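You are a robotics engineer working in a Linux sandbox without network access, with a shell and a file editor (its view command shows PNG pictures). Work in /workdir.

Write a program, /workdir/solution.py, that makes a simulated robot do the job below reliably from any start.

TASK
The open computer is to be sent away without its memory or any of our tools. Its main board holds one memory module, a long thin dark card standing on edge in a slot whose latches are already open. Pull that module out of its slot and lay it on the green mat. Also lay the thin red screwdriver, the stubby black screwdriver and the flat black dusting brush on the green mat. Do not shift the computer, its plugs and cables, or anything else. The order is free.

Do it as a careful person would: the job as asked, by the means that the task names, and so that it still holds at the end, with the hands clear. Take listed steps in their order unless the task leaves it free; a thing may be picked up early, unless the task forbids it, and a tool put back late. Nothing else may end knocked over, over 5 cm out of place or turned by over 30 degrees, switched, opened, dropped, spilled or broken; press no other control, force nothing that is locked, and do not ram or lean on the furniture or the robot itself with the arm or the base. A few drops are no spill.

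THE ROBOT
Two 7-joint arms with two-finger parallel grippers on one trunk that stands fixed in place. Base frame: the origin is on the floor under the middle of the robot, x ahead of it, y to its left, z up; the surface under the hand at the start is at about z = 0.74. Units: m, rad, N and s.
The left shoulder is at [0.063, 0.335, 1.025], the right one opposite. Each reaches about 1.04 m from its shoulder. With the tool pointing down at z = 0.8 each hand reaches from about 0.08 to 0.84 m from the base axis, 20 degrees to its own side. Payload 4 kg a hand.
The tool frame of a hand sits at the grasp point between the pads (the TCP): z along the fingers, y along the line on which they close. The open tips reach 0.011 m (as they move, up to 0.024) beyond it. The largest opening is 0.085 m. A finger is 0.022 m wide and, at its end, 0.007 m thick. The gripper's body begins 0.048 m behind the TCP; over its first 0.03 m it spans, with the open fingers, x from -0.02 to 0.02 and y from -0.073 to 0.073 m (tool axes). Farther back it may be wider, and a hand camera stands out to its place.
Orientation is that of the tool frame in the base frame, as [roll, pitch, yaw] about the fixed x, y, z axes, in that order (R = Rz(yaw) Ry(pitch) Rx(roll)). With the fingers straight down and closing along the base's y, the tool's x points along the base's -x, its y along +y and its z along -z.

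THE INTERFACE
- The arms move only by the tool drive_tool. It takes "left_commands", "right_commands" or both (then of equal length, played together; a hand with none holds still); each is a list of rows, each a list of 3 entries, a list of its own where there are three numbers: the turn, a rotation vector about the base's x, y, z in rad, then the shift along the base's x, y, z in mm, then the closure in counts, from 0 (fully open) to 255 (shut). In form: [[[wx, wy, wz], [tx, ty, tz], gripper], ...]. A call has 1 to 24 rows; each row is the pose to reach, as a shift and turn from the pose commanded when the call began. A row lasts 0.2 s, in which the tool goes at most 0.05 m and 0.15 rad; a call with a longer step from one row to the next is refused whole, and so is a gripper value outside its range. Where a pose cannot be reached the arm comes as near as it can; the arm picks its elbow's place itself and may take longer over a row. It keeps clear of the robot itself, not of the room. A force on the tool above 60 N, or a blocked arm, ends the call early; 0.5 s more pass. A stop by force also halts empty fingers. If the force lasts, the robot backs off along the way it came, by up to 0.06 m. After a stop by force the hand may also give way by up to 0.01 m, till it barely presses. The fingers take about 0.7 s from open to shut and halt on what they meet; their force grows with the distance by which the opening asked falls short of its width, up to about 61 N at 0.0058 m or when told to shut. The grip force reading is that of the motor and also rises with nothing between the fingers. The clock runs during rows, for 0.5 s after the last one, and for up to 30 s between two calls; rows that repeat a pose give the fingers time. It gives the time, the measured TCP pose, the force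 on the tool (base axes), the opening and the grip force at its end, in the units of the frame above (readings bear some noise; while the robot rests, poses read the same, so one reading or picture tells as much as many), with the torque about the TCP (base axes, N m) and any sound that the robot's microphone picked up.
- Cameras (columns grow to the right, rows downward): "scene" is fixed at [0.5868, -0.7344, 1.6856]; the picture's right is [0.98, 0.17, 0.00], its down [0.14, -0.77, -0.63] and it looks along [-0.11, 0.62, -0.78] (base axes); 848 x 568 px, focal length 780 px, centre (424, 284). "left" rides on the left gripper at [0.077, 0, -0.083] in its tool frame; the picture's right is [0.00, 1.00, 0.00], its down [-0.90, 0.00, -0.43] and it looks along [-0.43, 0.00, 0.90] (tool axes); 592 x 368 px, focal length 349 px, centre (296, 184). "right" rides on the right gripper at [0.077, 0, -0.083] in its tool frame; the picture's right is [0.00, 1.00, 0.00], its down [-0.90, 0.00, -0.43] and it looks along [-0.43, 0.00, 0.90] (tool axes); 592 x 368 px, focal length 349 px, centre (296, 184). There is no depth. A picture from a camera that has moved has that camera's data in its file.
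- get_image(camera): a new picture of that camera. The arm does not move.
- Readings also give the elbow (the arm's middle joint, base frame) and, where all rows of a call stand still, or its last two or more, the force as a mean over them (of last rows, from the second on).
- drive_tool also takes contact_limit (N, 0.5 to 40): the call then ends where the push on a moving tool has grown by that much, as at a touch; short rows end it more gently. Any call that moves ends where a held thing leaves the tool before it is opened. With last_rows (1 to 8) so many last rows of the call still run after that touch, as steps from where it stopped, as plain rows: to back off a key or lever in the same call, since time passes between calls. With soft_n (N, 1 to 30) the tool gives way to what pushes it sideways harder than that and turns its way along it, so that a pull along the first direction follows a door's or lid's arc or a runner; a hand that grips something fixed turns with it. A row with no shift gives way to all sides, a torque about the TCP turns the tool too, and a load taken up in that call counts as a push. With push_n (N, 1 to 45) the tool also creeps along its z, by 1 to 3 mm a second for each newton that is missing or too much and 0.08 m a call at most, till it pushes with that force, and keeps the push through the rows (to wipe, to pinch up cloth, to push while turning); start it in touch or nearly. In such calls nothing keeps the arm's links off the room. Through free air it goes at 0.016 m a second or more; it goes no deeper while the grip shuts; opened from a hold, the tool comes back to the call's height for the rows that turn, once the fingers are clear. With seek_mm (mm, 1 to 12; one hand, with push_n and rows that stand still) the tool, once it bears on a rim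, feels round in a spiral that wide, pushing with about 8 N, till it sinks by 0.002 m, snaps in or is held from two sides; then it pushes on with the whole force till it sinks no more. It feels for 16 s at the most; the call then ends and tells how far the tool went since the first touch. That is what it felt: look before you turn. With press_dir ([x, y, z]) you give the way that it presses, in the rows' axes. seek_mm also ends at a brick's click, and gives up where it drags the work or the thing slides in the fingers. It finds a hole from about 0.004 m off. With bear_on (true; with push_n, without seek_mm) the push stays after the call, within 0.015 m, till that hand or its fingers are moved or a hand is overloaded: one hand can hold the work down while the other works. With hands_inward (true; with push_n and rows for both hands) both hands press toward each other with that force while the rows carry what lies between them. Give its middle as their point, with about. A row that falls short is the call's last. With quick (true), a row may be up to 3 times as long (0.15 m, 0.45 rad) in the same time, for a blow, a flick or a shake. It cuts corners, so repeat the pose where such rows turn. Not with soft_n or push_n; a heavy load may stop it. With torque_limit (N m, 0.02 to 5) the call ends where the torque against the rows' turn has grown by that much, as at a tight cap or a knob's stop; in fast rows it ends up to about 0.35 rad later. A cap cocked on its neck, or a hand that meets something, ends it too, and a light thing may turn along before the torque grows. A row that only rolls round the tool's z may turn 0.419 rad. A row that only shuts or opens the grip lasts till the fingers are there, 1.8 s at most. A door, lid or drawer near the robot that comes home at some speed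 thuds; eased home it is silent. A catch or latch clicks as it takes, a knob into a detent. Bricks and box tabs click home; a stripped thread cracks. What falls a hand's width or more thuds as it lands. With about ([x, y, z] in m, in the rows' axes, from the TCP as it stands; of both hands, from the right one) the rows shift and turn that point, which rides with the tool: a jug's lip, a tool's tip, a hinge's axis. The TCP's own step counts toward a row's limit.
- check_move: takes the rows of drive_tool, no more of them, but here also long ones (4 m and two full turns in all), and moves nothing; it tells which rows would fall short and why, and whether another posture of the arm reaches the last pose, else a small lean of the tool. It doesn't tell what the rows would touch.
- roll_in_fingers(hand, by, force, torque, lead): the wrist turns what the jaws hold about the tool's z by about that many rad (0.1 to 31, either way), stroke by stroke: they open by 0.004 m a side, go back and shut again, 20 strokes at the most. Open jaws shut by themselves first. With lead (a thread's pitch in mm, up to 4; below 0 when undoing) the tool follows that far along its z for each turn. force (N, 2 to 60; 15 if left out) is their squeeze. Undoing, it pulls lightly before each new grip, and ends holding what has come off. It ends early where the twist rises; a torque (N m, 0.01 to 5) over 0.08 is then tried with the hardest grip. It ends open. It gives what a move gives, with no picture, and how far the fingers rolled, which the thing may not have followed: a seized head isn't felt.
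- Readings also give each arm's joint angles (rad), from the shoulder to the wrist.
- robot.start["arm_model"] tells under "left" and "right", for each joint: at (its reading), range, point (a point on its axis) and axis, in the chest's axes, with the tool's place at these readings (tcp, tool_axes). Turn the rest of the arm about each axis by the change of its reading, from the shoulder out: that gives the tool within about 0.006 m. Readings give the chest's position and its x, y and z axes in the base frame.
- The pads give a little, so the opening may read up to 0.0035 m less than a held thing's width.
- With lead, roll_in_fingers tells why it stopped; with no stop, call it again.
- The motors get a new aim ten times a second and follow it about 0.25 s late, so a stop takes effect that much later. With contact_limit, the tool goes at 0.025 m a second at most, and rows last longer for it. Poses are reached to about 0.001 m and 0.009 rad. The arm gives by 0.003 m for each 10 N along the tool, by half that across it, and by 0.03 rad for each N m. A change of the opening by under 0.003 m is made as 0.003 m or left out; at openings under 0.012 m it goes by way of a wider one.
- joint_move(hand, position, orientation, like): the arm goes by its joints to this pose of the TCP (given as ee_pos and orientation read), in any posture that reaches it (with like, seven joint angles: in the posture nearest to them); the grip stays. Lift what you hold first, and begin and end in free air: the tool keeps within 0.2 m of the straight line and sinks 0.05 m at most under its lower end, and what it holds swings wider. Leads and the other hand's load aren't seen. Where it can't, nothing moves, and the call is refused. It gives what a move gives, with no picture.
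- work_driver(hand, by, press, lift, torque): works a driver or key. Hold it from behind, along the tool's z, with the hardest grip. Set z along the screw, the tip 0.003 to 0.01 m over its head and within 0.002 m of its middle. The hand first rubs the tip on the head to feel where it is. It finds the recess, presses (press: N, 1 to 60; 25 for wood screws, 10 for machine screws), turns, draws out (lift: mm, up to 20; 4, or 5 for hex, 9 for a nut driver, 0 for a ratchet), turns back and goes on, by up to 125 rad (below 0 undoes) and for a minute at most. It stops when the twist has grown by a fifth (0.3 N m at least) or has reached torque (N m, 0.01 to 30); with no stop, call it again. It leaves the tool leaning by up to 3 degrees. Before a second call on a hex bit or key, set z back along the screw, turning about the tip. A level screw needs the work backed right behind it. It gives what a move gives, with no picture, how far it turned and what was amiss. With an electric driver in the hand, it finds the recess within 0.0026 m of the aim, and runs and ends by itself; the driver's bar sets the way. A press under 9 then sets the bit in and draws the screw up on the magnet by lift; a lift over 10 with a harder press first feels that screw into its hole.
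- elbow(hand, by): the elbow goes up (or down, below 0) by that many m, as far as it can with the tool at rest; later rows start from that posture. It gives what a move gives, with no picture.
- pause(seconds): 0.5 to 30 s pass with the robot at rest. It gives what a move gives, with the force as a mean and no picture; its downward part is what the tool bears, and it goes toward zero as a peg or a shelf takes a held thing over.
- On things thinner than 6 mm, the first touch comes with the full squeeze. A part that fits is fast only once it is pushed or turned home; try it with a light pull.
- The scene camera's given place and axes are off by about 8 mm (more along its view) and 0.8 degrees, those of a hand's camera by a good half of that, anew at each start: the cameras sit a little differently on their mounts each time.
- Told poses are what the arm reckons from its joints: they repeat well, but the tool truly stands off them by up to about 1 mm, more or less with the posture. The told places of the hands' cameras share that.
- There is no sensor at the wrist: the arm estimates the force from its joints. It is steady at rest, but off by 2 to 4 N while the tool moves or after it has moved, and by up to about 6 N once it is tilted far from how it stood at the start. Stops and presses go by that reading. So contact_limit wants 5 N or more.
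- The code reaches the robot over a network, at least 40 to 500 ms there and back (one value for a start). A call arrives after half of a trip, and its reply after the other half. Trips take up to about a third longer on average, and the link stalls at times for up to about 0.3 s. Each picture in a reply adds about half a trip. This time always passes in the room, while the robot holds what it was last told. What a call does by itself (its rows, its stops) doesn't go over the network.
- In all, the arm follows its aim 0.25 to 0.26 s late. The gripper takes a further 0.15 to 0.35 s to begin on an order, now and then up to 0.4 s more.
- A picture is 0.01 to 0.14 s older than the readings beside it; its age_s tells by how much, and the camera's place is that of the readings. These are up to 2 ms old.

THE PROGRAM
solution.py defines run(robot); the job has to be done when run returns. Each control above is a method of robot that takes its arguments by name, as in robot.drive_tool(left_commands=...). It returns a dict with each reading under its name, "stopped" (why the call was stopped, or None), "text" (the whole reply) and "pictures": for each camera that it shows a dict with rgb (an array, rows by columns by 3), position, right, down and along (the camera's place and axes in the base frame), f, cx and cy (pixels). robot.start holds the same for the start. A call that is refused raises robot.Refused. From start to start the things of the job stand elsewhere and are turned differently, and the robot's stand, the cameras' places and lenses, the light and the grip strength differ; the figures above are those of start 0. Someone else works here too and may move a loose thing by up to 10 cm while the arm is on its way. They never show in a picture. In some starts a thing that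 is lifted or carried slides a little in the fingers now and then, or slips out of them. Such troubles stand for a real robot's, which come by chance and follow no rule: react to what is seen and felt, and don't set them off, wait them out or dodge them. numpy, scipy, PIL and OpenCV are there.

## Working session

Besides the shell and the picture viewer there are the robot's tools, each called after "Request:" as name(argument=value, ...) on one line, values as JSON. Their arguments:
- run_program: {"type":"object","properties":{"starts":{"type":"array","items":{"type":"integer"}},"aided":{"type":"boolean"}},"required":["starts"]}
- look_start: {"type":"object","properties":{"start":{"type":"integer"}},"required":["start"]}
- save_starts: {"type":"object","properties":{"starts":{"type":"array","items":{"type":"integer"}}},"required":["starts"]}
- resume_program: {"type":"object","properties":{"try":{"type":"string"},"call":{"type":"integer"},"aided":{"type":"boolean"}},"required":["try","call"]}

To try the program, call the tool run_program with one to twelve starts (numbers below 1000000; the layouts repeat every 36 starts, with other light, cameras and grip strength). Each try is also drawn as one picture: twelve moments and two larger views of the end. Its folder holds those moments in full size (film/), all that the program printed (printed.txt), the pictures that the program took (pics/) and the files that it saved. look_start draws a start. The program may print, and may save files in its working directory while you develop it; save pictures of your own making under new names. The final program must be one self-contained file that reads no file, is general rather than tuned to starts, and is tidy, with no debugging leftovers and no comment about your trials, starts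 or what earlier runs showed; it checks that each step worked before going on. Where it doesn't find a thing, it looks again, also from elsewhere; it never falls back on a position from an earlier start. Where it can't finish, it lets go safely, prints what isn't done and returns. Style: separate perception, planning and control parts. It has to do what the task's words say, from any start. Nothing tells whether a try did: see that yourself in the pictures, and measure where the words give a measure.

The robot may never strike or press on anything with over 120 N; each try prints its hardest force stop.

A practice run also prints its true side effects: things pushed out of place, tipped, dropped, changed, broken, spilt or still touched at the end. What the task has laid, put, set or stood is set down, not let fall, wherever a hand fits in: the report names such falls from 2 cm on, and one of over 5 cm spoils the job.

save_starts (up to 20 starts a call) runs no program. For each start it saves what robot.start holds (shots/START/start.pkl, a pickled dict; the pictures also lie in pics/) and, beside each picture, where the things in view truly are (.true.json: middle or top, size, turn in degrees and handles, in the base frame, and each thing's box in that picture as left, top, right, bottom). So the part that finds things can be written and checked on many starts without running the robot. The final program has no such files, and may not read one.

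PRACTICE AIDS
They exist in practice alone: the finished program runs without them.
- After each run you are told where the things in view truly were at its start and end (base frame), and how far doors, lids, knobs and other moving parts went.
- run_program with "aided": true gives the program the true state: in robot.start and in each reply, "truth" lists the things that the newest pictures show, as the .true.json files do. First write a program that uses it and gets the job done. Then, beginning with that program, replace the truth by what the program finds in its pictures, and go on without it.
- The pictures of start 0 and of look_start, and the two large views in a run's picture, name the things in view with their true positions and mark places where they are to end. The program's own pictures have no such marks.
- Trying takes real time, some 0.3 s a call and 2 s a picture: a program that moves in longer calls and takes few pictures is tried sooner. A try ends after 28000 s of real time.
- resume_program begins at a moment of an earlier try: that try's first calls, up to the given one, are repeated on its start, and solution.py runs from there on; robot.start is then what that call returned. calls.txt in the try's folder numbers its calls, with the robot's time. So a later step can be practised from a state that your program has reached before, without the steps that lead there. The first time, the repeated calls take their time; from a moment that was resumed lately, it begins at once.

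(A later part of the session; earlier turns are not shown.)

Request:
run_program(starts=[111,112,113,114,115,116,117,118,119,120], aided=true)

```text
start 111: the program ran to its end; ended at 564 s after 176 calls; force stops 0; side effects: none; picture: runs/017_start111/film.png
truly, at the start (base frame, m): four gigabyte memory module middle [0.411, -0.214, 0.773], turned 0.0 degrees; green antistatic mat top [0.61, 0.22, 0.742], turned 0.0 degrees; small red screwdriver middle [0.345, -0.208, 0.807], turned 0.0 degrees; dusting brush middle [0.598, -0.319, 0.907], turned 105.0 degrees; stubby screwdriver middle [0.33, -0.07, 0.911], turned 0.0 degrees; data plug at the disk middle [0.471, -0.359, 0.826], turned -176.0 degrees; yellow disk power wires middle [0.457, -0.308, 0.821]; wrapped sata cable middle [0.454, -0.324, 0.816]; red disk power wires middle [0.46, -0.308, 0.816]; disk power plug middle [0.47, -0.358, 0.803], turned 179.0 degrees; wrist strap clip middle [0.232, -0.335, 0.86], turned -180.0 degrees; fitted hard disk middle [0.55, -0.349, 0.818], turned 179.0 degrees; thumbscrew middle [0.595, 0.035, 0.751], turned 0.0 degrees; new coin cell middle [0.55, 0.035, 0.744], turned 0.0 degrees; red and black power wires middle [0.445, -0.226, 0.803]; thumbscrew middle [0.625, 0.035, 0.751], turned 0.0 degrees
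truly, at the end (base frame, m): four gigabyte memory module middle [0.61, 0.157, 0.748], turned 159.0 degrees; green antistatic mat top [0.61, 0.22, 0.742], turned 0.0 degrees; small red screwdriver middle [0.67, 0.208, 0.747], turned 45.0 degrees; dusting brush middle [0.553, 0.219, 0.746], turned 105.0 degrees; stubby screwdriver middle [0.625, 0.293, 0.758], turned 46.0 degrees; lid of the paste pot middle [0.695, 0.092, 0.745], turned 0.0 degrees; eight gigabyte memory module middle [0.5, 0.1, 0.744], turned 0.0 degrees; pot of thermal paste middle [0.695, 0.04, 0.751], turned -90.0 degrees; blue video plug middle [0.835, 0.26, 0.749], turned 94.0 degrees; video lead middle [0.848, 0.281, 0.752]; wrist strap clip middle [0.232, -0.335, 0.86], turned -179.0 degrees; mains lead connector middle [0.835, 0.078, 0.75], turned 107.0 degrees; mains lead middle [0.843, 0.075, 0.752]; coiled wrist strap cord middle [0.284, -0.431, 0.756]; buckle and stud of the wrist strap middle [0.378, -0.446, 0.751], turned 0.0 degrees; antistatic wrist band middle [0.415, -0.446, 0.751], its own corners [[0.385, -0.449, 0.741], [0.385, -0.443, 0.741], [0.385, -0.443, 0.761], [0.385, -0.449, 0.761]], 20% lying open
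truly, parts that move: monitor power button slides from 0 (shut) to 2 (open) mm: -0 at the start, -0 to -0 on the way, -0 at the end; power supply fan turns from 0 (shut) to 360 (open) degrees: 0 at the start, 0 to 0 on the way, 0 at the end; lower front twist pin of the cooler turns from 0 (shut) to 90 (open) degrees: 0 at the start, 0 to 0 on the way, 0 at the end; cooler fan turns from 0 (shut) to 360 (open) degrees: -0 at the start, -0.5 to -0 on the way, -0.5 at the end; lower rear twist pin of the cooler turns from 0 (shut) to 90 (open) degrees: 0 at the start, 0 to 0 on the way, 0 at the end; upper front twist pin of the cooler turns from 0 (shut) to 90 (open) degrees: -0 at the start, -0 to -0 on the way, -0 at the end; upper rear twist pin of the cooler turns from 0 (shut) to 90 (open) degrees: 0 at the start, 0 to 0 on the way, 0 at the end; upper latch of the outer memory slot turns from 0 (shut) to 28 (open) degrees: 28 at the start, 28 to 28 on the way, 28 at the end
memory module: the arm fell short
memory module: the arm fell short
Stopped: the arm fell short
The dusting brush lies on the mat.
The stubby black screwdriver lies on the mat.
The thin red screwdriver lies on the mat.
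NOT DONE: the memory module has not been seen on the mat.

start 112: the program ran to its end; ended at 648 s after 210 calls; force stops 0; side effects: none; picture: runs/017_start112/film.png
truly, at the start (base frame, m): four gigabyte memory module middle [0.461, -0.214, 0.773], turned 0.0 degrees; green antistatic mat top [0.66, 0.22, 0.742], turned 0.0 degrees; small red screwdriver middle [0.395, -0.208, 0.807], turned 0.0 degrees; dusting brush middle [0.624, -0.219, 0.907], turned -65.0 degrees; stubby screwdriver middle [0.391, -0.058, 0.911], turned 171.0 degrees; yellow disk power wires middle [0.507, -0.308, 0.821]; cooler fan middle [0.395, -0.225, 0.794], turned to -0.0 degrees (shut 0.0, open 360.0); power supply fan middle [0.375, -0.102, 0.822], turned to -0.0 degrees (shut 0.0, open 360.0); yellow and orange power wires middle [0.495, -0.192, 0.81]; yellow and red power wires middle [0.494, -0.199, 0.808]; grey and black power wires middle [0.494, -0.206, 0.807]; red power wires middle [0.494, -0.213, 0.806]; red disk power wires middle [0.51, -0.308, 0.816]; yellow and black power wires middle [0.495, -0.195, 0.808]; black and brown power wires middle [0.494, -0.202, 0.806]; red and black power wires middle [0.495, -0.22, 0.804]
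truly, at the end (base frame, m): four gigabyte memory module middle [0.578, 0.251, 0.744], turned -165.0 degrees; green antistatic mat top [0.66, 0.22, 0.742], turned 0.0 degrees; small red screwdriver middle [0.701, 0.183, 0.747], turned 60.0 degrees; dusting brush middle [0.639, 0.224, 0.746], turned -106.0 degrees; stubby screwdriver middle [0.711, 0.282, 0.758], turned -135.0 degrees; wrist strap clip middle [0.282, -0.335, 0.86], turned -179.0 degrees; coiled wrist strap cord middle [0.334, -0.431, 0.756]; buckle and stud of the wrist strap middle [0.428, -0.446, 0.751], turned 0.0 degrees; antistatic wrist band middle [0.465, -0.446, 0.751], its own corners [[0.435, -0.449, 0.741], [0.435, -0.443, 0.741], [0.435, -0.443, 0.761], [0.435, -0.449, 0.761]], 20% lying open; wrapped sata cable middle [0.504, -0.324, 0.816]; yellow disk power wires middle [0.507, -0.308, 0.821]; red disk power wires middle [0.51, -0.308, 0.816]; lower rear twist pin of the cooler middle [0.358, -0.262, 0.785], turned to 0.0 degrees (shut 0.0, open 90.0)
truly, parts that move: cooler fan turns from 0 (shut) to 360 (open) degrees: -0 at the start, -1.2 to -0 on the way, -1.1 at the end; power supply fan turns from 0 (shut) to 360 (open) degrees: -0 at the start, -0 to -0 on the way, -0 at the end; lower rear twist pin of the cooler turns from 0 (shut) to 90 (open) degrees: 0 at the start, 0 to 0 on the way, 0 at the end; monitor power button slides from 0 (shut) to 2 (open) mm: -0 at the start, -0 to -0 on the way, -0 at the end; computer power button slides from 0 (shut) to 2 (open) mm: -0 at the start, -0 to -0 on the way, -0 at the end; upper latch of the inner memory slot turns from 0 (shut) to 28 (open) degrees: 28 at the start, 28 to 28 on the way, 28 at the end; lower front twist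 pin of the cooler turns from 0 (shut) to 90 (open) degrees: 0 at the start, 0 to 0 on the way, 0 at the end; computer reset button slides from 0 (shut) to 2 (open) mm: -0 at the start, -0 to -0 on the way, -0 at the end
The dusting brush lies on the mat.
The stubby black screwdriver lies on the mat.
The thin red screwdriver lies on the mat.
The memory module lies on the mat.

start 113: the program ran to its end; ended at 638 s after 210 calls; force stops 0; side effects: none; picture: runs/017_start113/film.png
truly, at the start (base frame, m): four gigabyte memory module middle [0.511, -0.213, 0.773], turned 0.0 degrees; green antistatic mat top [0.71, 0.22, 0.742], turned 0.0 degrees; small red screwdriver middle [0.445, -0.208, 0.807], turned 0.0 degrees; dusting brush middle [0.668, -0.307, 0.907], turned 76.0 degrees; stubby screwdriver middle [0.413, -0.07, 0.912], turned -39.0 degrees; wrist strap clip middle [0.332, -0.335, 0.86], turned -180.0 degrees; power supply fan middle [0.425, -0.102, 0.822], turned to -0.0 degrees (shut 0.0, open 360.0); lower rear twist pin of the cooler middle [0.408, -0.262, 0.785], turned to 0.0 degrees (shut 0.0, open 90.0); eight gigabyte memory module middle [0.6, 0.1, 0.744], turned 2.0 degrees; cooler fan middle [0.445, -0.225, 0.794], turned to -0.0 degrees (shut 0.0, open 360.0); power supply rocker switch middle [0.347, -0.074, 0.806], turned to -11.0 degrees (shut -11.0, open 11.0); new coin cell middle [0.65, 0.035, 0.744], turned 0.0 degrees; upper rear twist pin of the cooler middle [0.408, -0.188, 0.785], turned to 0.0 degrees (shut 0.0, open 90.0); yellow disk power wires middle [0.557, -0.308, 0.821]; processor power lead middle [0.456, -0.137, 0.784]; yellow and orange power wires middle [0.545, -0.192, 0.81]
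truly, at the end (base frame, m): four gigabyte memory module middle [0.69, 0.22, 0.744], turned -175.0 degrees; green antistatic mat top [0.71, 0.22, 0.742], turned 0.0 degrees; small red screwdriver middle [0.769, 0.266, 0.747], turned 45.0 degrees; dusting brush middle [0.721, 0.156, 0.746], turned -165.0 degrees; stubby screwdriver middle [0.666, 0.309, 0.758], turned 12.0 degrees; wrist strap clip middle [0.332, -0.335, 0.86], turned -179.0 degrees; coiled wrist strap cord middle [0.384, -0.431, 0.756]; buckle and stud of the wrist strap middle [0.478, -0.446, 0.751], turned 0.0 degrees; data plug at the disk middle [0.571, -0.359, 0.826], turned -176.0 degrees; antistatic wrist band middle [0.515, -0.446, 0.751], its own corners [[0.485, -0.449, 0.741], [0.485, -0.443, 0.741], [0.485, -0.443, 0.761], [0.485, -0.449, 0.761]], 20% lying open; old coin cell middle [0.45, -0.336, 0.759], turned 0.0 degrees; wrapped sata cable middle [0.554, -0.324, 0.816]; yellow disk power wires middle [0.557, -0.308, 0.821]; lower rear twist pin of the cooler middle [0.408, -0.262, 0.785], turned to 0.0 degrees (shut 0.0, open 90.0)
truly, parts that move: power supply fan turns from 0 (shut) to 360 (open) degrees: -0 at the start, -0 to -0 on the way, -0 at the end; lower rear twist pin of the cooler turns from 0 (shut) to 90 (open) degrees: 0 at the start, 0 to 0 on the way, 0 at the end; cooler fan turns from 0 (shut) to 360 (open) degrees: -0 at the start, -0 to -0 on the way, -0 at the end; power supply rocker switch turns from -11 (shut) to 11 (open) degrees: -11 at the start, -11 to -11 on the way, -11 at the end; upper rear twist pin of the cooler turns from 0 (shut) to 90 (open) degrees: 0 at the start, 0 to 0 on the way, 0 at the end; lower front twist pin of the cooler turns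 from 0 (shut) to 90 (open) degrees: 0 at the start, 0 to 0 on the way, 0 at the end; monitor power button slides from 0 (shut) to 2 (open) mm: -0 at the start, -0 to -0 on the way, -0 at the end; computer power button slides from 0 (shut) to 2 (open) mm: -0 at the start, -0 to -0 on the way, -0 at the end
stubby black screwdriver: it is no longer seen where it was
The dusting brush lies on the mat.
The stubby black screwdriver lies on the mat.
The thin red screwdriver lies on the mat.
The memory module lies on the mat.

start 114: the program ran to its end; ended at 541 s after 191 calls; force stops 0; side effects: none; picture: runs/017_start114/film.png
truly, at the start (base frame, m): four gigabyte memory module middle [0.511, -0.214, 0.773], turned 0.0 degrees; green antistatic mat top [0.71, 0.22, 0.742], turned 0.0 degrees; small red screwdriver middle [0.445, -0.208, 0.807], turned 0.0 degrees; dusting brush middle [0.678, -0.336, 0.907], turned -113.0 degrees; stubby screwdriver middle [0.43, -0.07, 0.911], turned 0.0 degrees; power supply fan middle [0.425, -0.102, 0.822], turned to -0.0 degrees (shut 0.0, open 360.0); power supply rocker switch middle [0.347, -0.074, 0.806], turned to -11.0 degrees (shut -11.0, open 11.0); eight gigabyte memory module middle [0.6, 0.1, 0.744], turned 2.0 degrees; processor power lead middle [0.456, -0.137, 0.784]; wrist strap clip middle [0.332, -0.335, 0.86], turned -180.0 degrees; upper latch of the inner memory slot middle [0.501, -0.136, 0.768], turned to 28.0 degrees (shut 0.0, open 28.0); upper latch of the outer memory slot middle [0.511, -0.136, 0.768], turned to 28.0 degrees (shut 0.0, open 28.0); fan plug middle [0.484, -0.146, 0.766], turned 0.0 degrees; new coin cell middle [0.65, 0.035, 0.744], turned 0.0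 degrees; yellow and orange power wires middle [0.545, -0.192, 0.81]; processor power plug middle [0.412, -0.159, 0.767], turned 0.0 degrees
truly, at the end (base frame, m): four gigabyte memory module middle [0.673, 0.237, 0.744], turned -170.0 degrees; green antistatic mat top [0.71, 0.22, 0.742], turned 0.0 degrees; small red screwdriver middle [0.758, 0.295, 0.747], turned 60.0 degrees; dusting brush middle [0.705, 0.18, 0.746], turned -135.0 degrees; stubby screwdriver middle [0.657, 0.286, 0.758], turned 46.0 degrees; wrist strap clip middle [0.332, -0.335, 0.86], turned -179.0 degrees; coiled wrist strap cord middle [0.384, -0.431, 0.756]; buckle and stud of the wrist strap middle [0.478, -0.446, 0.751], turned 0.0 degrees; antistatic wrist band middle [0.515, -0.446, 0.751], its own corners [[0.485, -0.449, 0.741], [0.485, -0.443, 0.741], [0.485, -0.443, 0.761], [0.485, -0.449, 0.761]], 20% lying open; wrapped sata cable middle [0.554, -0.324, 0.816]; yellow disk power wires middle [0.557, -0.308, 0.821]; lower rear twist pin of the cooler middle [0.408, -0.262, 0.785], turned to 0.0 degrees (shut 0.0, open 90.0)
truly, parts that move: power supply fan turns from 0 (shut) to 360 (open) degrees: -0 at the start, -0 to -0 on the way, -0 at the end; power supply rocker switch turns from -11 (shut) to 11 (open) degrees: -11 at the start, -11 to -11 on the way, -11 at the end; upper latch of the inner memory slot turns from 0 (shut) to 28 (open) degrees: 28 at the start, 28 to 28 on the way, 28 at the end; upper latch of the outer memory slot turns from 0 (shut) to 28 (open) degrees: 28 at the start, 28 to 28 on the way, 28 at the end; upper rear twist pin of the cooler turns from 0 (shut) to 90 (open) degrees: 0 at the start, 0 to 0 on the way, 0 at the end; cooler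 fan turns from 0 (shut) to 360 (open) degrees: -0 at the start, -0 to 0.4 on the way, 0.4 at the end; lower rear twist pin of the cooler turns from 0 (shut) to 90 (open) degrees: 0 at the start, 0 to 0 on the way, 0 at the end; monitor power button slides from 0 (shut) to 2 (open) mm: -0 at the start, -0 to -0 on the way, -0 at the end
The dusting brush lies on the mat.
The stubby black screwdriver lies on the mat.
The thin red screwdriver lies on the mat.
The memory module lies on the mat.

start 115: the program ran to its end; ended at 596 s after 193 calls; force stops 0; side effects: none; picture: runs/017_start115/film.png
truly, at the start (base frame, m): four gigabyte memory module middle [0.461, -0.214, 0.773], turned 0.0 degrees; green antistatic mat top [0.66, 0.22, 0.742], turned 0.0 degrees; small red screwdriver middle [0.395, -0.208, 0.807], turned 0.0 degrees; dusting brush middle [0.637, -0.153, 0.907], turned -116.0 degrees; stubby screwdriver middle [0.382, -0.086, 0.911], turned 39.0 degrees; wrist strap clip middle [0.282, -0.335, 0.86], turned -180.0 degrees; power supply fan middle [0.375, -0.102, 0.822], turned to -0.0 degrees (shut 0.0, open 360.0); cooler fan middle [0.395, -0.225, 0.794], turned to -0.0 degrees (shut 0.0, open 360.0); power supply rocker switch middle [0.297, -0.074, 0.806], turned to -11.0 degrees (shut -11.0, open 11.0); upper rear twist pin of the cooler middle [0.358, -0.188, 0.785], turned to 0.0 degrees (shut 0.0, open 90.0); lower rear twist pin of the cooler middle [0.358, -0.262, 0.785], turned to 0.0 degrees (shut 0.0, open 90.0); fan lead middle [0.436, -0.208, 0.793]; yellow and orange power wires middle [0.495, -0.192, 0.81]; yellow and red power wires middle [0.494, -0.199, 0.808]; processor cooler middle [0.395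, -0.225, 0.78], turned 0.0 degrees; yellow and black power wires middle [0.495, -0.195, 0.808]
truly, at the end (base frame, m): four gigabyte memory module middle [0.772, 0.242, 0.744], turned -169.0 degrees; green antistatic mat top [0.66, 0.22, 0.742], turned 0.0 degrees; small red screwdriver middle [0.575, 0.282, 0.747], turned 0.0 degrees; dusting brush middle [0.623, 0.196, 0.746], turned -105.0 degrees; stubby screwdriver middle [0.702, 0.278, 0.758], turned 91.0 degrees; wrist strap clip middle [0.282, -0.335, 0.86], turned -179.0 degrees; coiled wrist strap cord middle [0.334, -0.431, 0.756]; buckle and stud of the wrist strap middle [0.428, -0.446, 0.751], turned 0.0 degrees; data plug at the disk middle [0.521, -0.359, 0.826], turned -176.0 degrees; antistatic wrist band middle [0.465, -0.446, 0.751], its own corners [[0.435, -0.449, 0.741], [0.435, -0.443, 0.741], [0.435, -0.443, 0.761], [0.435, -0.449, 0.761]], 20% lying open; wrapped sata cable middle [0.504, -0.324, 0.816]; yellow disk power wires middle [0.507, -0.308, 0.821]; old coin cell middle [0.4, -0.336, 0.759], turned 0.0 degrees; red disk power wires middle [0.51, -0.308, 0.816]; lower rear twist pin of the cooler middle [0.358, -0.262, 0.785], turned to 0.0 degrees (shut 0.0, open 90.0)
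truly, parts that move: power supply fan turns from 0 (shut) to 360 (open) degrees: -0 at the start, -0 to -0 on the way, -0 at the end; cooler fan turns from 0 (shut) to 360 (open) degrees: -0 at the start, -0 to 0.2 on the way, 0.1 at the end; power supply rocker switch turns from -11 (shut) to 11 (open) degrees: -11 at the start, -11 to -11 on the way, -11 at the end; upper rear twist pin of the cooler turns from 0 (shut) to 90 (open) degrees: 0 at the start, 0 to 0 on the way, 0 at the end; lower rear twist pin of the cooler turns from 0 (shut) to 90 (open) degrees: 0 at the start, 0 to 0 on the way, 0 at the end; monitor power button slides from 0 (shut) to 2 (open) mm: -0 at the start, -0 to -0 on the way, -0 at the end; computer power button slides from 0 (shut) to 2 (open) mm: -0 at the start, -0 to -0 on the way, -0 at the end; lower front twist pin of the cooler turns from 0 (shut) to 90 (open) degrees: 0 at the start, 0 to 0 on the way, 0 at the end
The dusting brush lies on the mat.
The stubby black screwdriver lies on the mat.
The thin red screwdriver lies on the mat.
The memory module lies on the mat.

start 116: the program ran to its end; ended at 577 s after 191 calls; force stops 0; side effects: none; picture: runs/017_start116/film.png
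truly, at the start (base frame, m): four gigabyte memory module middle [0.511, -0.214, 0.773], turned 0.0 degrees; green antistatic mat top [0.71, 0.22, 0.742], turned 0.0 degrees; small red screwdriver middle [0.445, -0.208, 0.807], turned 0.0 degrees; dusting brush middle [0.674, -0.248, 0.907], turned 83.0 degrees; stubby screwdriver middle [0.43, -0.07, 0.911], turned 0.0 degrees; wrist strap clip middle [0.332, -0.335, 0.86], turned -180.0 degrees; power supply fan middle [0.425, -0.102, 0.822], turned to -0.0 degrees (shut 0.0, open 360.0); cooler fan middle [0.445, -0.225, 0.794], turned to -0.0 degrees (shut 0.0, open 360.0); lower rear twist pin of the cooler middle [0.408, -0.262, 0.785], turned to 0.0 degrees (shut 0.0, open 90.0); upper rear twist pin of the cooler middle [0.408, -0.188, 0.785], turned to 0.0 degrees (shut 0.0, open 90.0); fan lead middle [0.486, -0.208, 0.793]; yellow and orange power wires middle [0.545, -0.192, 0.81]; yellow and red power wires middle [0.544, -0.199, 0.808]; grey and black power wires middle [0.544, -0.206, 0.807]; yellow and black power wires middle [0.545, -0.195, 0.808]; processor cooler middle [0.445, -0.225, 0.78], turned 0.0 degrees
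truly, at the end (base frame, m): four gigabyte memory module middle [0.753, 0.26, 0.744], turned 55.0 degrees; green antistatic mat top [0.71, 0.22, 0.742], turned 0.0 degrees; small red screwdriver middle [0.757, 0.302, 0.747], turned 60.0 degrees; dusting brush middle [0.704, 0.171, 0.746], turned -151.0 degrees; stubby screwdriver middle [0.657, 0.284, 0.758], turned 46.0 degrees; wrist strap clip middle [0.332, -0.335, 0.86], turned -179.0 degrees; coiled wrist strap cord middle [0.384, -0.431, 0.756]; buckle and stud of the wrist strap middle [0.478, -0.446, 0.751], turned 0.0 degrees; data plug at the disk middle [0.571, -0.359, 0.826], turned -176.0 degrees; antistatic wrist band middle [0.515, -0.446, 0.751], its own corners [[0.485, -0.449, 0.741], [0.485, -0.443, 0.741], [0.485, -0.443, 0.761], [0.485, -0.449, 0.761]], 20% lying open; old coin cell middle [0.45, -0.336, 0.759], turned 0.0 degrees; wrapped sata cable middle [0.554, -0.324, 0.816]; yellow disk power wires middle [0.557, -0.308, 0.821]; lower rear twist pin of the cooler middle [0.408, -0.262, 0.785], turned to 0.0 degrees (shut 0.0, open 90.0)
truly, parts that move: power supply fan turns from 0 (shut) to 360 (open) degrees: -0 at the start, -0 to -0 on the way, -0 at the end; cooler fan turns from 0 (shut) to 360 (open) degrees: -0 at the start, -0 to 1.3 on the way, 1.3 at the end; lower rear twist pin of the cooler turns from 0 (shut) to 90 (open) degrees: 0 at the start, 0 to 0 on the way, 0 at the end; upper rear twist pin of the cooler turns from 0 (shut) to 90 (open) degrees: 0 at the start, 0 to 0 on the way, 0 at the end; monitor power button slides from 0 (shut) to 2 (open) mm: -0 at the start, -0 to -0 on the way, -0 at the end; computer power button slides from 0 (shut) to 2 (open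) mm: -0 at the start, -0 to -0 on the way, -0 at the end; power supply rocker switch turns from -11 (shut) to 11 (open) degrees: -11 at the start, -11 to -11 on the way, -11 at the end; upper latch of the inner memory slot turns from 0 (shut) to 28 (open) degrees: 28 at the start, 28 to 28 on the way, 28 at the end
The dusting brush lies on the mat.
The stubby black screwdriver lies on the mat.
The thin red screwdriver lies on the mat.
The memory module lies on the mat.

start 117: the program ran to its end; ended at 745 s after 266 calls; force stops 0; side effects: stubby screwdriver was dropped, not set down; stubby screwdriver doesn't lie flat; stubby screwdriver was let fall 10 cm into its place; picture: runs/017_start117/film.png
truly, at the start (base frame, m): four gigabyte memory module middle [0.411, -0.214, 0.773], turned 0.0 degrees; green antistatic mat top [0.61, 0.22, 0.742], turned 0.0 degrees; small red screwdriver middle [0.345, -0.208, 0.807], turned 0.0 degrees; dusting brush middle [0.571, -0.238, 0.907], turned -92.0 degrees; stubby screwdriver middle [0.33, -0.07, 0.911], turned 0.0 degrees; data plug at the disk middle [0.471, -0.359, 0.826], turned -176.0 degrees; yellow disk power wires middle [0.457, -0.308, 0.821]; wrapped sata cable middle [0.454, -0.324, 0.816]; red disk power wires middle [0.46, -0.308, 0.816]; fitted hard disk middle [0.55, -0.349, 0.818], turned 179.0 degrees; disk power plug middle [0.47, -0.358, 0.803], turned 179.0 degrees; red and black power wires middle [0.445, -0.226, 0.803]; orange power wires middle [0.445, -0.229, 0.801]; red and black power wires middle [0.445, -0.22, 0.804]; orange and blue power wires middle [0.445, -0.222, 0.802]; red power wires middle [0.444, -0.213, 0.806]
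truly, at the end (base frame, m): four gigabyte memory module middle [0.695, 0.227, 0.744], turned -62.0 degrees; green antistatic mat top [0.61, 0.22, 0.742], turned 0.0 degrees; small red screwdriver middle [0.557, 0.301, 0.747], turned 60.0 degrees; dusting brush middle [0.549, 0.186, 0.746], turned -51.0 degrees; stubby screwdriver middle [0.561, 0.134, 0.754], turned -2.0 degrees; wrist strap clip middle [0.232, -0.335, 0.86], turned -179.0 degrees; data plug at the disk middle [0.471, -0.359, 0.826], turned -176.0 degrees; coiled wrist strap cord middle [0.284, -0.431, 0.756]; buckle and stud of the wrist strap middle [0.378, -0.446, 0.751], turned 0.0 degrees; antistatic wrist band middle [0.415, -0.446, 0.751], its own corners [[0.385, -0.449, 0.741], [0.385, -0.443, 0.741], [0.385, -0.443, 0.761], [0.385, -0.449, 0.761]], 20% lying open; wrapped sata cable middle [0.454, -0.324, 0.816]; yellow disk power wires middle [0.457, -0.308, 0.821]; red disk power wires middle [0.46, -0.308, 0.816]; old coin cell middle [0.35, -0.336, 0.759], turned 0.0 degrees; fitted hard disk middle [0.55, -0.349, 0.818], turned 179.0 degrees; lower rear twist pin of the cooler middle [0.308, -0.262, 0.785], turned to 0.0 degrees (shut 0.0, open 90.0)
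truly, parts that move: lower rear twist pin of the cooler turns from 0 (shut) to 90 (open) degrees: 0 at the start, 0 to 0 on the way, 0 at the end; monitor power button slides from 0 (shut) to 2 (open) mm: -0 at the start, -0 to -0 on the way, -0 at the end; computer power button slides from 0 (shut) to 2 (open) mm: -0 at the start, -0 to -0 on the way, -0 at the end; power supply fan turns from 0 (shut) to 360 (open) degrees: -0 at the start, -0 to -0 on the way, 0 at the end; lower front twist pin of the cooler turns from 0 (shut) to 90 (open) degrees: 0 at the start, 0 to 0 on the way, 0 at the end; cooler fan turns from 0 (shut) to 360 (open) degrees: -0 at the start, -0 to 0.7 on the way, 0.7 at the end; upper front twist pin of the cooler turns from 0 (shut) to 90 (open) degrees: -0 at the start, -0 to -0 on the way, -0 at the end; upper rear twist pin of the cooler turns from 0 (shut) to 90 (open) degrees: 0 at the start, 0 to 0 on the way, 0 at the end
stubby black screwdriver: stopped in row 5 (left hand): the held thing left the tool; the commanded pose is now the measured one
stubby black screwdriver: stopped in row 11 (left hand): the held thing left the tool; the commanded pose is now the measured one
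The dusting brush lies on the mat.
The stubby black screwdriver lies on the mat.
The thin red screwdriver lies on the mat.
The memory module lies on the mat.

start 118: the program ran to its end; ended at 604 s after 192 calls; force stops 0; side effects: none; picture: runs/017_start118/film.png
truly, at the start (base frame, m): four gigabyte memory module middle [0.411, -0.214, 0.773], turned 0.0 degrees; green antistatic mat top [0.61, 0.22, 0.742], turned 0.0 degrees; small red screwdriver middle [0.345, -0.208, 0.807], turned 0.0 degrees; dusting brush middle [0.59, -0.204, 0.907], turned -95.0 degrees; stubby screwdriver middle [0.331, -0.058, 0.911], turned -165.0 degrees; yellow disk power wires middle [0.457, -0.308, 0.821]; yellow and orange power wires middle [0.445, -0.192, 0.81]; yellow and red power wires middle [0.444, -0.199, 0.808]; grey and black power wires middle [0.444, -0.206, 0.807]; yellow and black power wires middle [0.445, -0.195, 0.808]; red power wires middle [0.444, -0.213, 0.806]; black and brown power wires middle [0.444, -0.202, 0.806]; red disk power wires middle [0.46, -0.308, 0.816]; red and black power wires middle [0.445, -0.22, 0.804]; red and black power wires middle [0.445, -0.226, 0.803]; wrapped sata cable middle [0.454, -0.324, 0.816]
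truly, at the end (base frame, m): four gigabyte memory module middle [0.725, 0.266, 0.744], turned 21.0 degrees; green antistatic mat top [0.61, 0.22, 0.742], turned 0.0 degrees; small red screwdriver middle [0.665, 0.213, 0.747], turned 45.0 degrees; dusting brush middle [0.56, 0.197, 0.746], turned -90.0 degrees; stubby screwdriver middle [0.621, 0.287, 0.758], turned -123.0 degrees; wrist strap clip middle [0.232, -0.335, 0.86], turned -179.0 degrees; coiled wrist strap cord middle [0.284, -0.431, 0.756]; buckle and stud of the wrist strap middle [0.378, -0.446, 0.751], turned 0.0 degrees; antistatic wrist band middle [0.415, -0.446, 0.751], its own corners [[0.385, -0.449, 0.741], [0.385, -0.443, 0.741], [0.385, -0.443, 0.761], [0.385, -0.449, 0.761]], 20% lying open; wrapped sata cable middle [0.454, -0.324, 0.816]; yellow disk power wires middle [0.457, -0.308, 0.821]; red disk power wires middle [0.46, -0.308, 0.816]; old coin cell middle [0.35, -0.336, 0.759], turned 0.0 degrees; fitted hard disk middle [0.55, -0.349, 0.818], turned 179.0 degrees; lower rear twist pin of the cooler middle [0.308, -0.262, 0.785], turned to 0.0 degrees (shut 0.0, open 90.0); lower latch of the inner memory slot middle [0.401, -0.291, 0.768], turned to 28.0 degrees (shut 0.0, open 28.0)
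truly, parts that move: lower rear twist pin of the cooler turns from 0 (shut) to 90 (open) degrees: 0 at the start, 0 to 0 on the way, 0 at the end; lower latch of the inner memory slot turns from 0 (shut) to 28 (open) degrees: 28 at the start, 28 to 28 on the way, 28 at the end; lower front twist pin of the cooler turns from 0 (shut) to 90 (open) degrees: 0 at the start, 0 to 0 on the way, 0 at the end; monitor power button slides from 0 (shut) to 2 (open) mm: -0 at the start, -0 to -0 on the way, -0 at the end; computer power button slides from 0 (shut) to 2 (open) mm: -0 at the start, -0 to -0 on the way, -0 at the end; power supply fan turns from 0 (shut) to 360 (open) degrees: -0 at the start, -0 to -0 on the way, 0 at the end; cooler fan turns from 0 (shut) to 360 (open) degrees: -0 at the start, -0 to 0.5 on the way, 0.4 at the end; upper front twist pin of the cooler turns from 0 (shut) to 90 (open) degrees: -0 at the start, -0 to -0 on the way, 0 at the end
The dusting brush lies on the mat.
The stubby black screwdriver lies on the mat.
The thin red screwdriver lies on the mat.
The memory module lies on the mat.

start 119: the program ran to its end; ended at 545 s after 199 calls; force stops 0; side effects: none; picture: runs/017_start119/film.png
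truly, at the start (base frame, m): four gigabyte memory module middle [0.461, -0.214, 0.773], turned 0.0 degrees; green antistatic mat top [0.66, 0.22, 0.742], turned 0.0 degrees; small red screwdriver middle [0.395, -0.208, 0.807], turned 0.0 degrees; dusting brush middle [0.635, -0.161, 0.907], turned -114.0 degrees; stubby screwdriver middle [0.356, -0.054, 0.911], turned 166.0 degrees; wrist strap clip middle [0.282, -0.335, 0.86], turned -180.0 degrees; power supply fan middle [0.375, -0.102, 0.822], turned to -0.0 degrees (shut 0.0, open 360.0); power supply rocker switch middle [0.297, -0.074, 0.806], turned to -11.0 degrees (shut -11.0, open 11.0); yellow disk power wires middle [0.507, -0.308, 0.821]; cooler fan middle [0.395, -0.225, 0.794], turned to -0.0 degrees (shut 0.0, open 360.0); wrapped sata cable middle [0.504, -0.324, 0.816]; red disk power wires middle [0.51, -0.308, 0.816]; data plug at the disk middle [0.521, -0.359, 0.826], turned -176.0 degrees; lower rear twist pin of the cooler middle [0.358, -0.262, 0.785], turned to 0.0 degrees (shut 0.0, open 90.0); fan lead middle [0.436, -0.208, 0.793]; yellow and red power wires middle [0.494, -0.199, 0.808]
truly, at the end (base frame, m): four gigabyte memory module middle [0.727, 0.311, 0.744], turned 84.0 degrees; green antistatic mat top [0.66, 0.22, 0.742], turned 0.0 degrees; small red screwdriver middle [0.666, 0.252, 0.747], turned 90.0 degrees; dusting brush middle [0.672, 0.182, 0.746], turned -150.0 degrees; stubby screwdriver middle [0.601, 0.291, 0.758], turned -149.0 degrees; wrist strap clip middle [0.282, -0.335, 0.86], turned -179.0 degrees; coiled wrist strap cord middle [0.334, -0.431, 0.756]; buckle and stud of the wrist strap middle [0.428, -0.446, 0.751], turned 0.0 degrees; antistatic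 wrist band middle [0.465, -0.446, 0.751], its own corners [[0.435, -0.449, 0.741], [0.435, -0.443, 0.741], [0.435, -0.443, 0.761], [0.435, -0.449, 0.761]], 20% lying open; wrapped sata cable middle [0.504, -0.324, 0.816]; yellow disk power wires middle [0.507, -0.308, 0.821]; red disk power wires middle [0.51, -0.308, 0.816]; lower rear twist pin of the cooler middle [0.358, -0.262, 0.785], turned to 0.0 degrees (shut 0.0, open 90.0)
truly, parts that move: power supply fan turns from 0 (shut) to 360 (open) degrees: -0 at the start, -0 to -0 on the way, 0 at the end; power supply rocker switch turns from -11 (shut) to 11 (open) degrees: -11 at the start, -11 to -11 on the way, -11 at the end; cooler fan turns from 0 (shut) to 360 (open) degrees: -0 at the start, -0.1 to -0 on the way, -0.1 at the end; lower rear twist pin of the cooler turns from 0 (shut) to 90 (open) degrees: 0 at the start, 0 to 0 on the way, 0 at the end; monitor power button slides from 0 (shut) to 2 (open) mm: -0 at the start, -0 to -0 on the way, -0 at the end; lower front twist pin of the cooler turns from 0 (shut) to 90 (open) degrees: 0 at the start, 0 to 0 on the way, 0 at the end; catch of the main power plug turns from 0 (shut) to 16 (open) degrees: -0 at the start, -0 to -0 on the way, -0 at the end; upper latch of the outer memory slot turns from 0 (shut) to 28 (open) degrees: 28 at the start, 28 to 28 on the way, 28 at the end
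The dusting brush lies on the mat.
The stubby black screwdriver lies on the mat.
The thin red screwdriver lies on the mat.
The memory module lies on the mat.

start 120: the program ran to its end; ended at 1115 s after 330 calls; force stops 0; side effects: none; picture: runs/017_start120/film.png
truly, at the start (base frame, m): four gigabyte memory module middle [0.461, -0.164, 0.773], turned 0.0 degrees; green antistatic mat top [0.66, 0.27, 0.742], turned 0.0 degrees; small red screwdriver middle [0.395, -0.158, 0.807], turned 0.0 degrees; dusting brush middle [0.616, -0.056, 0.907], turned 95.0 degrees; stubby screwdriver middle [0.407, -0.017, 0.911], turned 5.0 degrees; yellow and orange power wires middle [0.495, -0.142, 0.81]; yellow and red power wires middle [0.494, -0.149, 0.808]; grey and black power wires middle [0.494, -0.156, 0.807]; yellow and black power wires middle [0.495, -0.145, 0.808]; red power wires middle [0.494, -0.163, 0.806]; black and brown power wires middle [0.494, -0.152, 0.806]; purple and black power wires middle [0.494, -0.159, 0.805]; red and black power wires middle [0.495, -0.17, 0.804]; yellow disk power wires middle [0.507, -0.258, 0.821]; black and green power wires middle [0.495, -0.165, 0.803]; red and black power wires middle [0.495, -0.176, 0.803]
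truly, at the end (base frame, m): four gigabyte memory module middle [0.461, -0.163, 0.765], turned 180.0 degrees; green antistatic mat top [0.66, 0.27, 0.742], turned 0.0 degrees; small red screwdriver middle [0.601, 0.284, 0.747], turned 45.0 degrees; dusting brush middle [0.665, 0.309, 0.746], turned 136.0 degrees; stubby screwdriver middle [0.752, 0.342, 0.758], turned 45.0 degrees; wrist strap clip middle [0.282, -0.285, 0.86], turned -179.0 degrees; coiled wrist strap cord middle [0.334, -0.381, 0.756]; buckle and stud of the wrist strap middle [0.428, -0.396, 0.751], turned 0.0 degrees; antistatic wrist band middle [0.465, -0.396, 0.751], its own corners [[0.435, -0.399, 0.741], [0.435, -0.393, 0.741], [0.435, -0.393, 0.761], [0.435, -0.399, 0.761]], 20% lying open; wrapped sata cable middle [0.503, -0.276, 0.815]
truly, parts that move: monitor power button slides from 0 (shut) to 2 (open) mm: -0 at the start, -0 to -0 on the way, -0 at the end; computer power button slides from 0 (shut) to 2 (open) mm: -0 at the start, -0 to -0 on the way, -0 at the end; power supply fan turns from 0 (shut) to 360 (open) degrees: -0 at the start, -0 to -0 on the way, 0 at the end; upper rear twist pin of the cooler turns from 0 (shut) to 90 (open) degrees: 0 at the start, 0 to 0 on the way, 0 at the end; upper latch of the inner memory slot turns from 0 (shut) to 28 (open) degrees: 28 at the start, 28 to 28 on the way, 28 at the end; upper latch of the outer memory slot turns from 0 (shut) to 28 (open) degrees: 28 at the start, 28 to 28 on the way, 28 at the end; lower rear twist pin of the cooler turns from 0 (shut) to 90 (open) degrees: 0 at the start, 0 to 0 on the way, 0 at the end; lower front twist pin of the cooler turns from 0 (shut) to 90 (open) degrees: 0 at the start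, 0 to 0 on the way, 0 at the end
stubby black screwdriver: stopped in row 4 (left hand): the held thing left the tool; the commanded pose is now the measured one
memory module: stopped in row 10 (left hand): the held thing left the tool; the commanded pose is now the measured one
memory module: no way to bring it to the mat has been found
memory module: the fingers shut to 0 mm
memory module: the arm fell short
memory module: the hand met something on its way down
memory module: the hand met something on its way down
memory module: the hand met something on its way down
memory module: the hand met something on its way down
memory module: no way to bring it to the mat has been found
The dusting brush lies on the mat.
The stubby black screwdriver lies on the mat.
The thin red screwdriver lies on the mat.
NOT DONE: the memory module has not been seen on the mat.
```

```bash
cd /workdir; dev/ll 017_start111 220 | awk '/===== memory/{on=1} on' | head -70
```

```text
===== memory module
standing 0.66 [0.4115, -0.213, 0.7733] yaw 90 sl 0 r 90 | 0.42 [0.1956, -0.2069, 0.7598] yaw 90 sl 0 r 90 | 0.42 [0.1956, -0.2069, 0.7598] yaw 90 sl 0 r 90
-- close memory module
  477.2 drive l [0.3508, -0.2136, 0.9801] F [1.4, 1.3, 0.7] op 0.0852 0.0   
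  478.9 drive l [0.4251, -0.213, 0.9811] F [0.7, -1.6, 1.5] op 0.0852 0.0   
  480.9 drive l [0.425, -0.1378, 0.9804] F [0.6, -2.2, 1.8] op 0.0852 0.0   
  482.6 drive l [0.35, -0.1383, 0.9805] F [1.0, -1.0, -0.1] op 0.0852 0.1   
standing 0.85 [0.4123, -0.214, 0.7745] yaw 90 sl 0 r 90 | 0.85 [0.4123, -0.215, 0.7745] yaw 90 sl 0 r 90 | 0.02 [0.2467, -0.2867, 0.7597] yaw 92 sl 0 r 90
located memory module [0.4123, -0.214, 0.7745] yaw 90 sl 0 r 90
plan l 5.5 cost 4.6 crowd 2.6 deep -11@-6,-12,24 at 50,24,0 z0.799 Z 0,0,-100 Y -100,0,0 op 10,3 F
-- pick memory module
  511.2 drive l [0.4116, -0.1646, 0.9899] F [1.3, 0.0, 0.9] op 0.0852 0.1   
  513.3 drive l [0.4122, -0.1646, 0.9902] F [0.3, 0.6, 0.9] op 0.01 0.1   
  515.1 elbow l [0.4122, -0.1647, 0.9905] F [1.0, 0.7, 1.5] op 0.01 0.0 {'by': 0.027707272287238016}  
  520.8 drive l [0.4127, -0.1642, 0.8947] F [2.1, 0.1, 0.6] op 0.01 0.0 {'contact_limit': 10}  
  524.2 drive l [0.4122, -0.1643, 0.8439] F [0.3, -0.9, 1.7] op 0.01 0.0 {'contact_limit': 10}  
  527.4 drive l [0.4124, -0.164, 0.7992] F [0.0, -0.7, 2.1] op 0.01 0.1 {'contact_limit': 6}  
  529.0 drive l [0.4116, -0.1643, 0.7989] F [-0.8, -0.1, 3.0] op 0.0032 41.1   
  532.1 drive l [0.4119, -0.164, 0.8297] F [1.6, -0.1, 0.6] op 0.0032 40.9   {'heard': 'pop'}
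-- carry
  534.7 drive l [0.4117, -0.1643, 1.007] F [1.6, -1.2, 1.1] op 0.0032 41.3   
  539.4 drive l [0.5923, 0.2087, 1.0075] F [1.2, -2.9, 2.4] op 0.0032 41.9   {'left hand out of reach, approached as far as the arm can': 'row 18 (row 18: joint 6 at its end (1 is at the shoulder); short by 0.021 m and 0
>> memory module: the arm fell short
-- set down
  545.0 drive l [0.5927, 0.2082, 0.9114] F [2.0, -2.1, 2.1] op 0.0032 41.0 {'contact_limit': 6}  
  550.7 drive l [0.5921, 0.2083, 0.8159] F [0.8, -0.7, 3.0] op 0.0032 41.5 {'contact_limit': 6}  
  554.0 drive l [0.5925, 0.2089, 0.7806] F [0.8, -1.0, 2.7] op 0.0032 40.9 {'contact_limit': 6} stopped in row 12 (left hand): the force on the tool changed by as muc 
  555.6 drive l [0.5926, 0.2088, 0.7806] F [1.4, -0.9, 1.9] op 0.012 0.0   
  558.3 drive l [0.6111, 0.2247, 0.782] F [0.1, -1.0, 2.4] op 0.012 0.0   
  560.1 drive l [0.6114, 0.2248, 0.8225] F [1.9, -1.5, 1.4] op 0.012 0.0   
-- close memory module
  562.4 drive l [0.6092, 0.2249, 0.9688] F [0.7, -0.6, 1.0] op 0.012 0.1   {'left hand out of reach, approached as far as the arm can': 'row 5 (row 5: joint 6 at its end (1 is at the shoulder); short by 0.021 m and 0.0 r
>> memory module: the arm fell short
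-- review
  563.5 drive l [0.6103, 0.2258, 0.9797] F [2.5, 0.3, 2.8] op 0.012 0.0   {'left hand out of reach, approached as far as the arm can': 'row 1 (row 1: joint 6 at its end (1 is at the shoulder); short by 0.01 m and 0.017 r
>> Stopped: the arm fell short
>> The dusting brush lies on the mat.
>> The stubby black screwdriver lies on the mat.
>> The thin red screwdriver lies on the mat.
>> NOT DONE: the memory module has not been seen on the mat.
cpu 317.285596129
```

```bash
cd /workdir; dev/ll 017_start116 200 | awk '/===== memory/{on=1} on' | head -70; tail -1 runs/017_start11*/log.txt | grep cpu
```

```text
===== memory module
standing 0.70 [0.512, -0.215, 0.7724] yaw 90 sl 0 r 90 | 0.70 [0.512, -0.215, 0.7724] yaw 90 sl 0 r 90 | 0.68 [0.512, -0.214, 0.7724] yaw 90 sl 0 r 90
-- close memory module
  457.9 drive l [0.4464, -0.2178, 0.9816] F [-0.7, -0.7, 2.0] op 0.0853 0.0   
  459.3 drive l [0.5213, -0.2186, 0.9807] F [-1.6, -0.5, 2.3] op 0.0853 0.1   
  461.5 drive l [0.5212, -0.1443, 0.9793] F [-1.4, -0.4, 2.6] op 0.0853 0.0   
  462.9 drive l [0.447, -0.143, 0.9804] F [-0.7, 0.8, 2.3] op 0.0853 0.1   
standing 0.85 [0.5118, -0.212, 0.7737] yaw 90 sl 0 r 90 | 0.83 [0.5118, -0.213, 0.7737] yaw 90 sl 0 r 90 | 0.24 [0.44, -0.3078, 0.7522] yaw -0 sl 0 r 90
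located memory module [0.5118, -0.212, 0.7737] yaw 90 sl 0 r 90
plan l 5.9 cost 5.4 crowd 3.0 deep -13@-11,12,24 at 52,25,0 z0.799 Z 0,-9,-100 Y -100,0,0 op 10,3 F
-- pick memory module
  490.4 drive l [0.512, -0.1589, 0.991] F [0.4, 0.9, 0.2] op 0.0853 0.1   
  492.2 drive l [0.5114, -0.1599, 0.9902] F [0.5, 1.0, 0.7] op 0.0095 0.2   
  497.7 drive l [0.5114, -0.1595, 0.895] F [-0.8, 0.5, 3.3] op 0.0095 0.0 {'contact_limit': 10}  
  501.1 drive l [0.5116, -0.1603, 0.8436] F [0.4, -0.3, 3.3] op 0.0095 0.1 {'contact_limit': 10}  
  504.2 drive l [0.5116, -0.1594, 0.7986] F [0.8, -0.7, 4.4] op 0.0095 0.1 {'contact_limit': 6}  
  505.9 drive l [0.512, -0.1595, 0.799] F [1.4, -1.3, 3.9] op 0.0032 39.4   
  508.8 drive l [0.5112, -0.16, 0.8288] F [-0.9, 0.5, 1.1] op 0.0032 39.6   {'heard': 'pop'}
-- carry
  511.3 drive l [0.511, -0.16, 1.0081] F [-0.1, 0.2, 1.0] op 0.0032 39.1   
  515.8 drive l [0.6986, 0.2699, 1.0078] F [2.1, -0.3, 2.1] op 0.0032 39.2   
  518.1 drive l [0.6985, 0.2708, 0.8117] F [2.1, -0.6, 2.8] op 0.0032 39.1   
-- set down
  521.5 drive l [0.698, 0.271, 0.7711] F [1.7, 0.7, 2.5] op 0.0032 38.8 {'contact_limit': 6} stopped in row 13 (left hand): the force on the tool changed by as muc 
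  523.0 drive l [0.6979, 0.2711, 0.771] F [2.2, 0.8, 1.9] op 0.012 0.0   
  525.5 drive l [0.6854, 0.249, 0.7731] F [2.0, -0.1, 1.1] op 0.012 0.2   
  527.2 drive l [0.6852, 0.249, 0.813] F [1.8, 0.1, -0.8] op 0.012 0.1   
-- close memory module
  531.6 drive l [0.6397, 0.2242, 0.9749] F [1.4, 1.8, 2.2] op 0.012 0.1   
  534.0 drive l [0.6397, 0.2242, 0.9748] F [1.5, 1.8, 2.2] op 0.0853 0.1   
    TRUTH four gigabyte memory module [0.753, 0.26, 0.744] 55.0 90 [0.742, 0.745]
  536.3 drive l [0.7219, 0.2233, 0.9771] F [-0.5, -0.1, 1.7] op 0.0853 0.0   
  538.7 drive l [0.7223, 0.305, 0.9764] F [0.6, 0.8, 1.1] op 0.0853 0.1   
  540.4 drive l [0.6392, 0.3052, 0.9765] F [2.2, -0.3, 2.0] op 0.0853 0.1   
standing 0.05 [0.6982, 0.4078, 0.7764] yaw -1 sl 0 r 90 | 0.05 [0.6982, 0.4078, 0.7764] yaw -1 sl 0 r 90 | 0.04 [0.7132, 0.4076, 0.7764] yaw -1 sl 0 r 90
search 0.62 [0.7527, 0.262, 0.7438] yaw -34 sl 0 r -0 | 0.22 [0.6966, 0.166, 0.7464] yaw -151 sl -0 r -0 | 0.20 [0.7553, 0.0854, 0.7415] yaw 8 sl -3 r 0
located memory module [0.7527, 0.262, 0.7438] yaw -34 sl 0 r -0
-- review
  560.5 drive l [0.6187, 0.2134, 1.0217] F [0.0, -0.6, 2.5] op 0.0853 0.0   
  562.1 drive l [0.7104, 0.2119, 1.0214] F [-0.3, 0.1, 2.1] op 0.0853 0.0   
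  564.5 drive l [0.7104, 0.3016, 1.0217] F [1.2, 0.0, 2.3] op 0.0853 0.0   
  566.3 drive l [0.6183, 0.3035, 1.0214] F [1.0, 0.5, 0.0] op 0.0853 0.0   
reviewed 4
  577.2 drive l [0.3306, 0.5504, 1.1202] F [-0.2, -0.2, 1.1] op 0.0853 0.1   
>> The dusting brush lies on the mat.
>> The stubby black screwdriver lies on the mat.
>> The thin red screwdriver lies on the mat.
>> The memory module lies on the mat.
cpu 332.243765983tail: option used in invalid context -- 1
```

```bash
cd /workdir; dev/ll 017_start117 175 | awk '/===== stubby/{on=1} /===== thin/{on=0} on' | grep -v "op 0.085. 0.[012]  *$" | head -70
```

```text
===== stubby black screwdriver
search 0.69 [0.3292, -0.0695, 0.9077] yaw -1 sl -6 r 0 | 0.39 [0.6917, 0.066, 0.7464] yaw -98 sl -0 r -0 | 0.39 [0.5741, -0.2644, 0.9086] yaw 87 sl 0 r -0
-- close stubby black screwdriver
search 0.74 [0.3295, -0.0691, 0.9083] yaw -1 sl -3 r -0 | 0.34 [0.2887, -0.0681, 0.9119] yaw 179 sl 5 r -0 | 0.32 [0.3003, -0.095, 0.8943] yaw -89 sl 1 r -0
located stubby black screwdriver [0.3295, -0.0691, 0.9083] yaw -1 sl -3 r -0
plan l 1.8 cost 1.8 crowd 0.4 deep -4@-6,-40,15 at -38,0,15 z0.925 Z 21,0,-98 Y -1,-100,0 op 53,35
-- close stubby black screwdriver
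search 0.72 [0.3282, -0.07, 0.9066] yaw -1 sl -1 r -0 | 0.38 [0.3468, -0.0517, 0.8897] yaw 178 sl 3 r -0 | 0.35 [0.2875, -0.067, 0.9101] yaw 177 sl 4 r -0
located stubby black screwdriver [0.3282, -0.07, 0.9066] yaw -1 sl -1 r -0
plan l 2.2 cost 2.8 crowd 2.0 deep -2@0,24,20 at -18,0,13 z0.920 Z -10,0,-99 Y -2,-100,0 op 53,35
-- pick stubby black screwdriver
  295.9 drive l [0.3101, -0.0696, 0.9898] F [-0.3, 0.1, 0.2] op 0.0533 0.0   
  298.2 drive l [0.3105, -0.0703, 0.9657] F [1.1, 0.2, 0.9] op 0.0533 0.0 {'contact_limit': 10}  
confirms True 0.49
  301.7 drive l [0.3106, -0.0696, 0.9198] F [-0.6, 0.5, -0.4] op 0.0533 0.0 {'contact_limit': 6.0}  
confirms True 0.34
  303.9 drive l [0.3101, -0.07, 0.9205] F [-0.8, -0.3, 0.4] op 0.0356 58.6   
  306.4 drive l [0.3104, -0.0694, 0.9504] F [0.5, 0.7, -0.3] op 0.0356 58.2 {'contact_limit': 15}  
-- carry
  308.2 drive l [0.3104, -0.0692, 1.033] F [0.8, -0.3, -1.2] op 0.0 28.3  stopped in row 5 (left hand): the held thing left the tool; the comman 
>> stubby black screwdriver: stopped in row 5 (left hand): the held thing left the tool; the commanded pose is now the measured one
-- close stubby black screwdriver
  311.2 drive l [0.2895, -0.058, 1.0033] F [1.4, 1.0, -0.2] op 0.0 45.2   
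    TRUTH stubby screwdriver [0.289, -0.041, 0.912] -3.0 78 [0.878, 0.947]
search 0.51 [0.2861, -0.0439, 0.9108] yaw -12 sl -11 r 0 | 0.37 [0.27, -0.1225, 0.8987] yaw 101 sl 4 r -0 | 0.35 [0.2718, -0.1647, 0.9004] yaw -100 sl -0 r 0
-- close stubby black screwdriver
search 0.55 [0.2872, -0.0441, 0.9108] yaw -11 sl -17 r -0 | 0.34 [0.2705, -0.1221, 0.8993] yaw 102 sl 0 r 0 | 0.33 [0.3479, -0.0777, 0.9113] yaw -91 sl 14 r -0
located stubby black screwdriver [0.2872, -0.0441, 0.9108] yaw -11 sl -17 r -0
plan l 0.1 cost 0.6 crowd 0.0 deep -7@-6,-34,20 at -26,0,13 z0.930 Z -29,6,-96 Y 19,98,0 op 53,35
-- pick stubby black screwdriver
  361.4 drive l [0.2664, -0.0398, 0.9892] F [0.5, 0.4, -1.2] op 0.0533 0.1   
  363.8 elbow l [0.2662, -0.0401, 0.9896] F [0.6, 0.0, -0.8] op 0.0533 0.1 {'by': 0.06307175888018857}  
  365.3 drive l [0.2662, -0.0401, 0.9755] F [0.9, -0.4, -0.9] op 0.0533 0.1 {'contact_limit': 10}  
confirms True 0.45
  368.8 drive l [0.2661, -0.0408, 0.9311] F [0.8, 0.2, -0.7] op 0.0533 0.0 {'contact_limit': 6.0}  
confirms True 0.31
  371.3 drive l [0.2662, -0.0409, 0.9306] F [0.5, -0.1, -0.6] op 0.0317 57.1   
  373.6 drive l [0.2665, -0.0403, 0.9604] F [0.7, 0.0, -2.0] op 0.0317 57.2 {'contact_limit': 15}  
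-- carry
  375.3 drive l [0.2662, -0.0404, 1.0275] F [0.8, -0.3, -2.6] op 0.0317 57.5   
  378.1 drive l [0.4395, 0.1513, 1.0271] F [1.4, 0.6, -1.0] op 0.0 29.2  stopped in row 11 (left hand): the held thing left the tool; the comma {'heard': 'thud'}
>> stubby black screwdriver: stopped in row 11 (left hand): the held thing left the tool; the commanded pose is now the measured one
-- close stubby black screwdriver
  383.6 drive l [0.3805, 0.1335, 0.9809] F [0.6, 0.7, 0.4] op 0.0 47.4   
    TRUTH dusting brush [0.549, 0.186, 0.746] -51.0 0 [0.742, 0.75]
    TRUTH stubby screwdriver [0.561, 0.134, 0.754] -2.0 139 [0.721, 0.787]
search 0.59 [0.5601, 0.1313, 0.7577] yaw -6 sl 0 r 0 | 0.35 [0.5209, 0.142, 0.7589] yaw 155 sl 1 r 0 | 0.35 [0.4963, 0.0883, 0.7571] yaw 94 sl 5 r 0
-- close stubby black screwdriver
search 0.61 [0.5598, 0.1311, 0.7566] yaw -6 sl 1 r 0 | 0.34 [0.5652, 0.1654, 0.7502] yaw 124 sl -0 r 0 | 0.32 [0.6866, 0.0666, 0.7422] yaw -106 sl -0 r 0
located stubby black screwdriver [0.5598, 0.1311, 0.7566] yaw -6 sl 1 r 0
```

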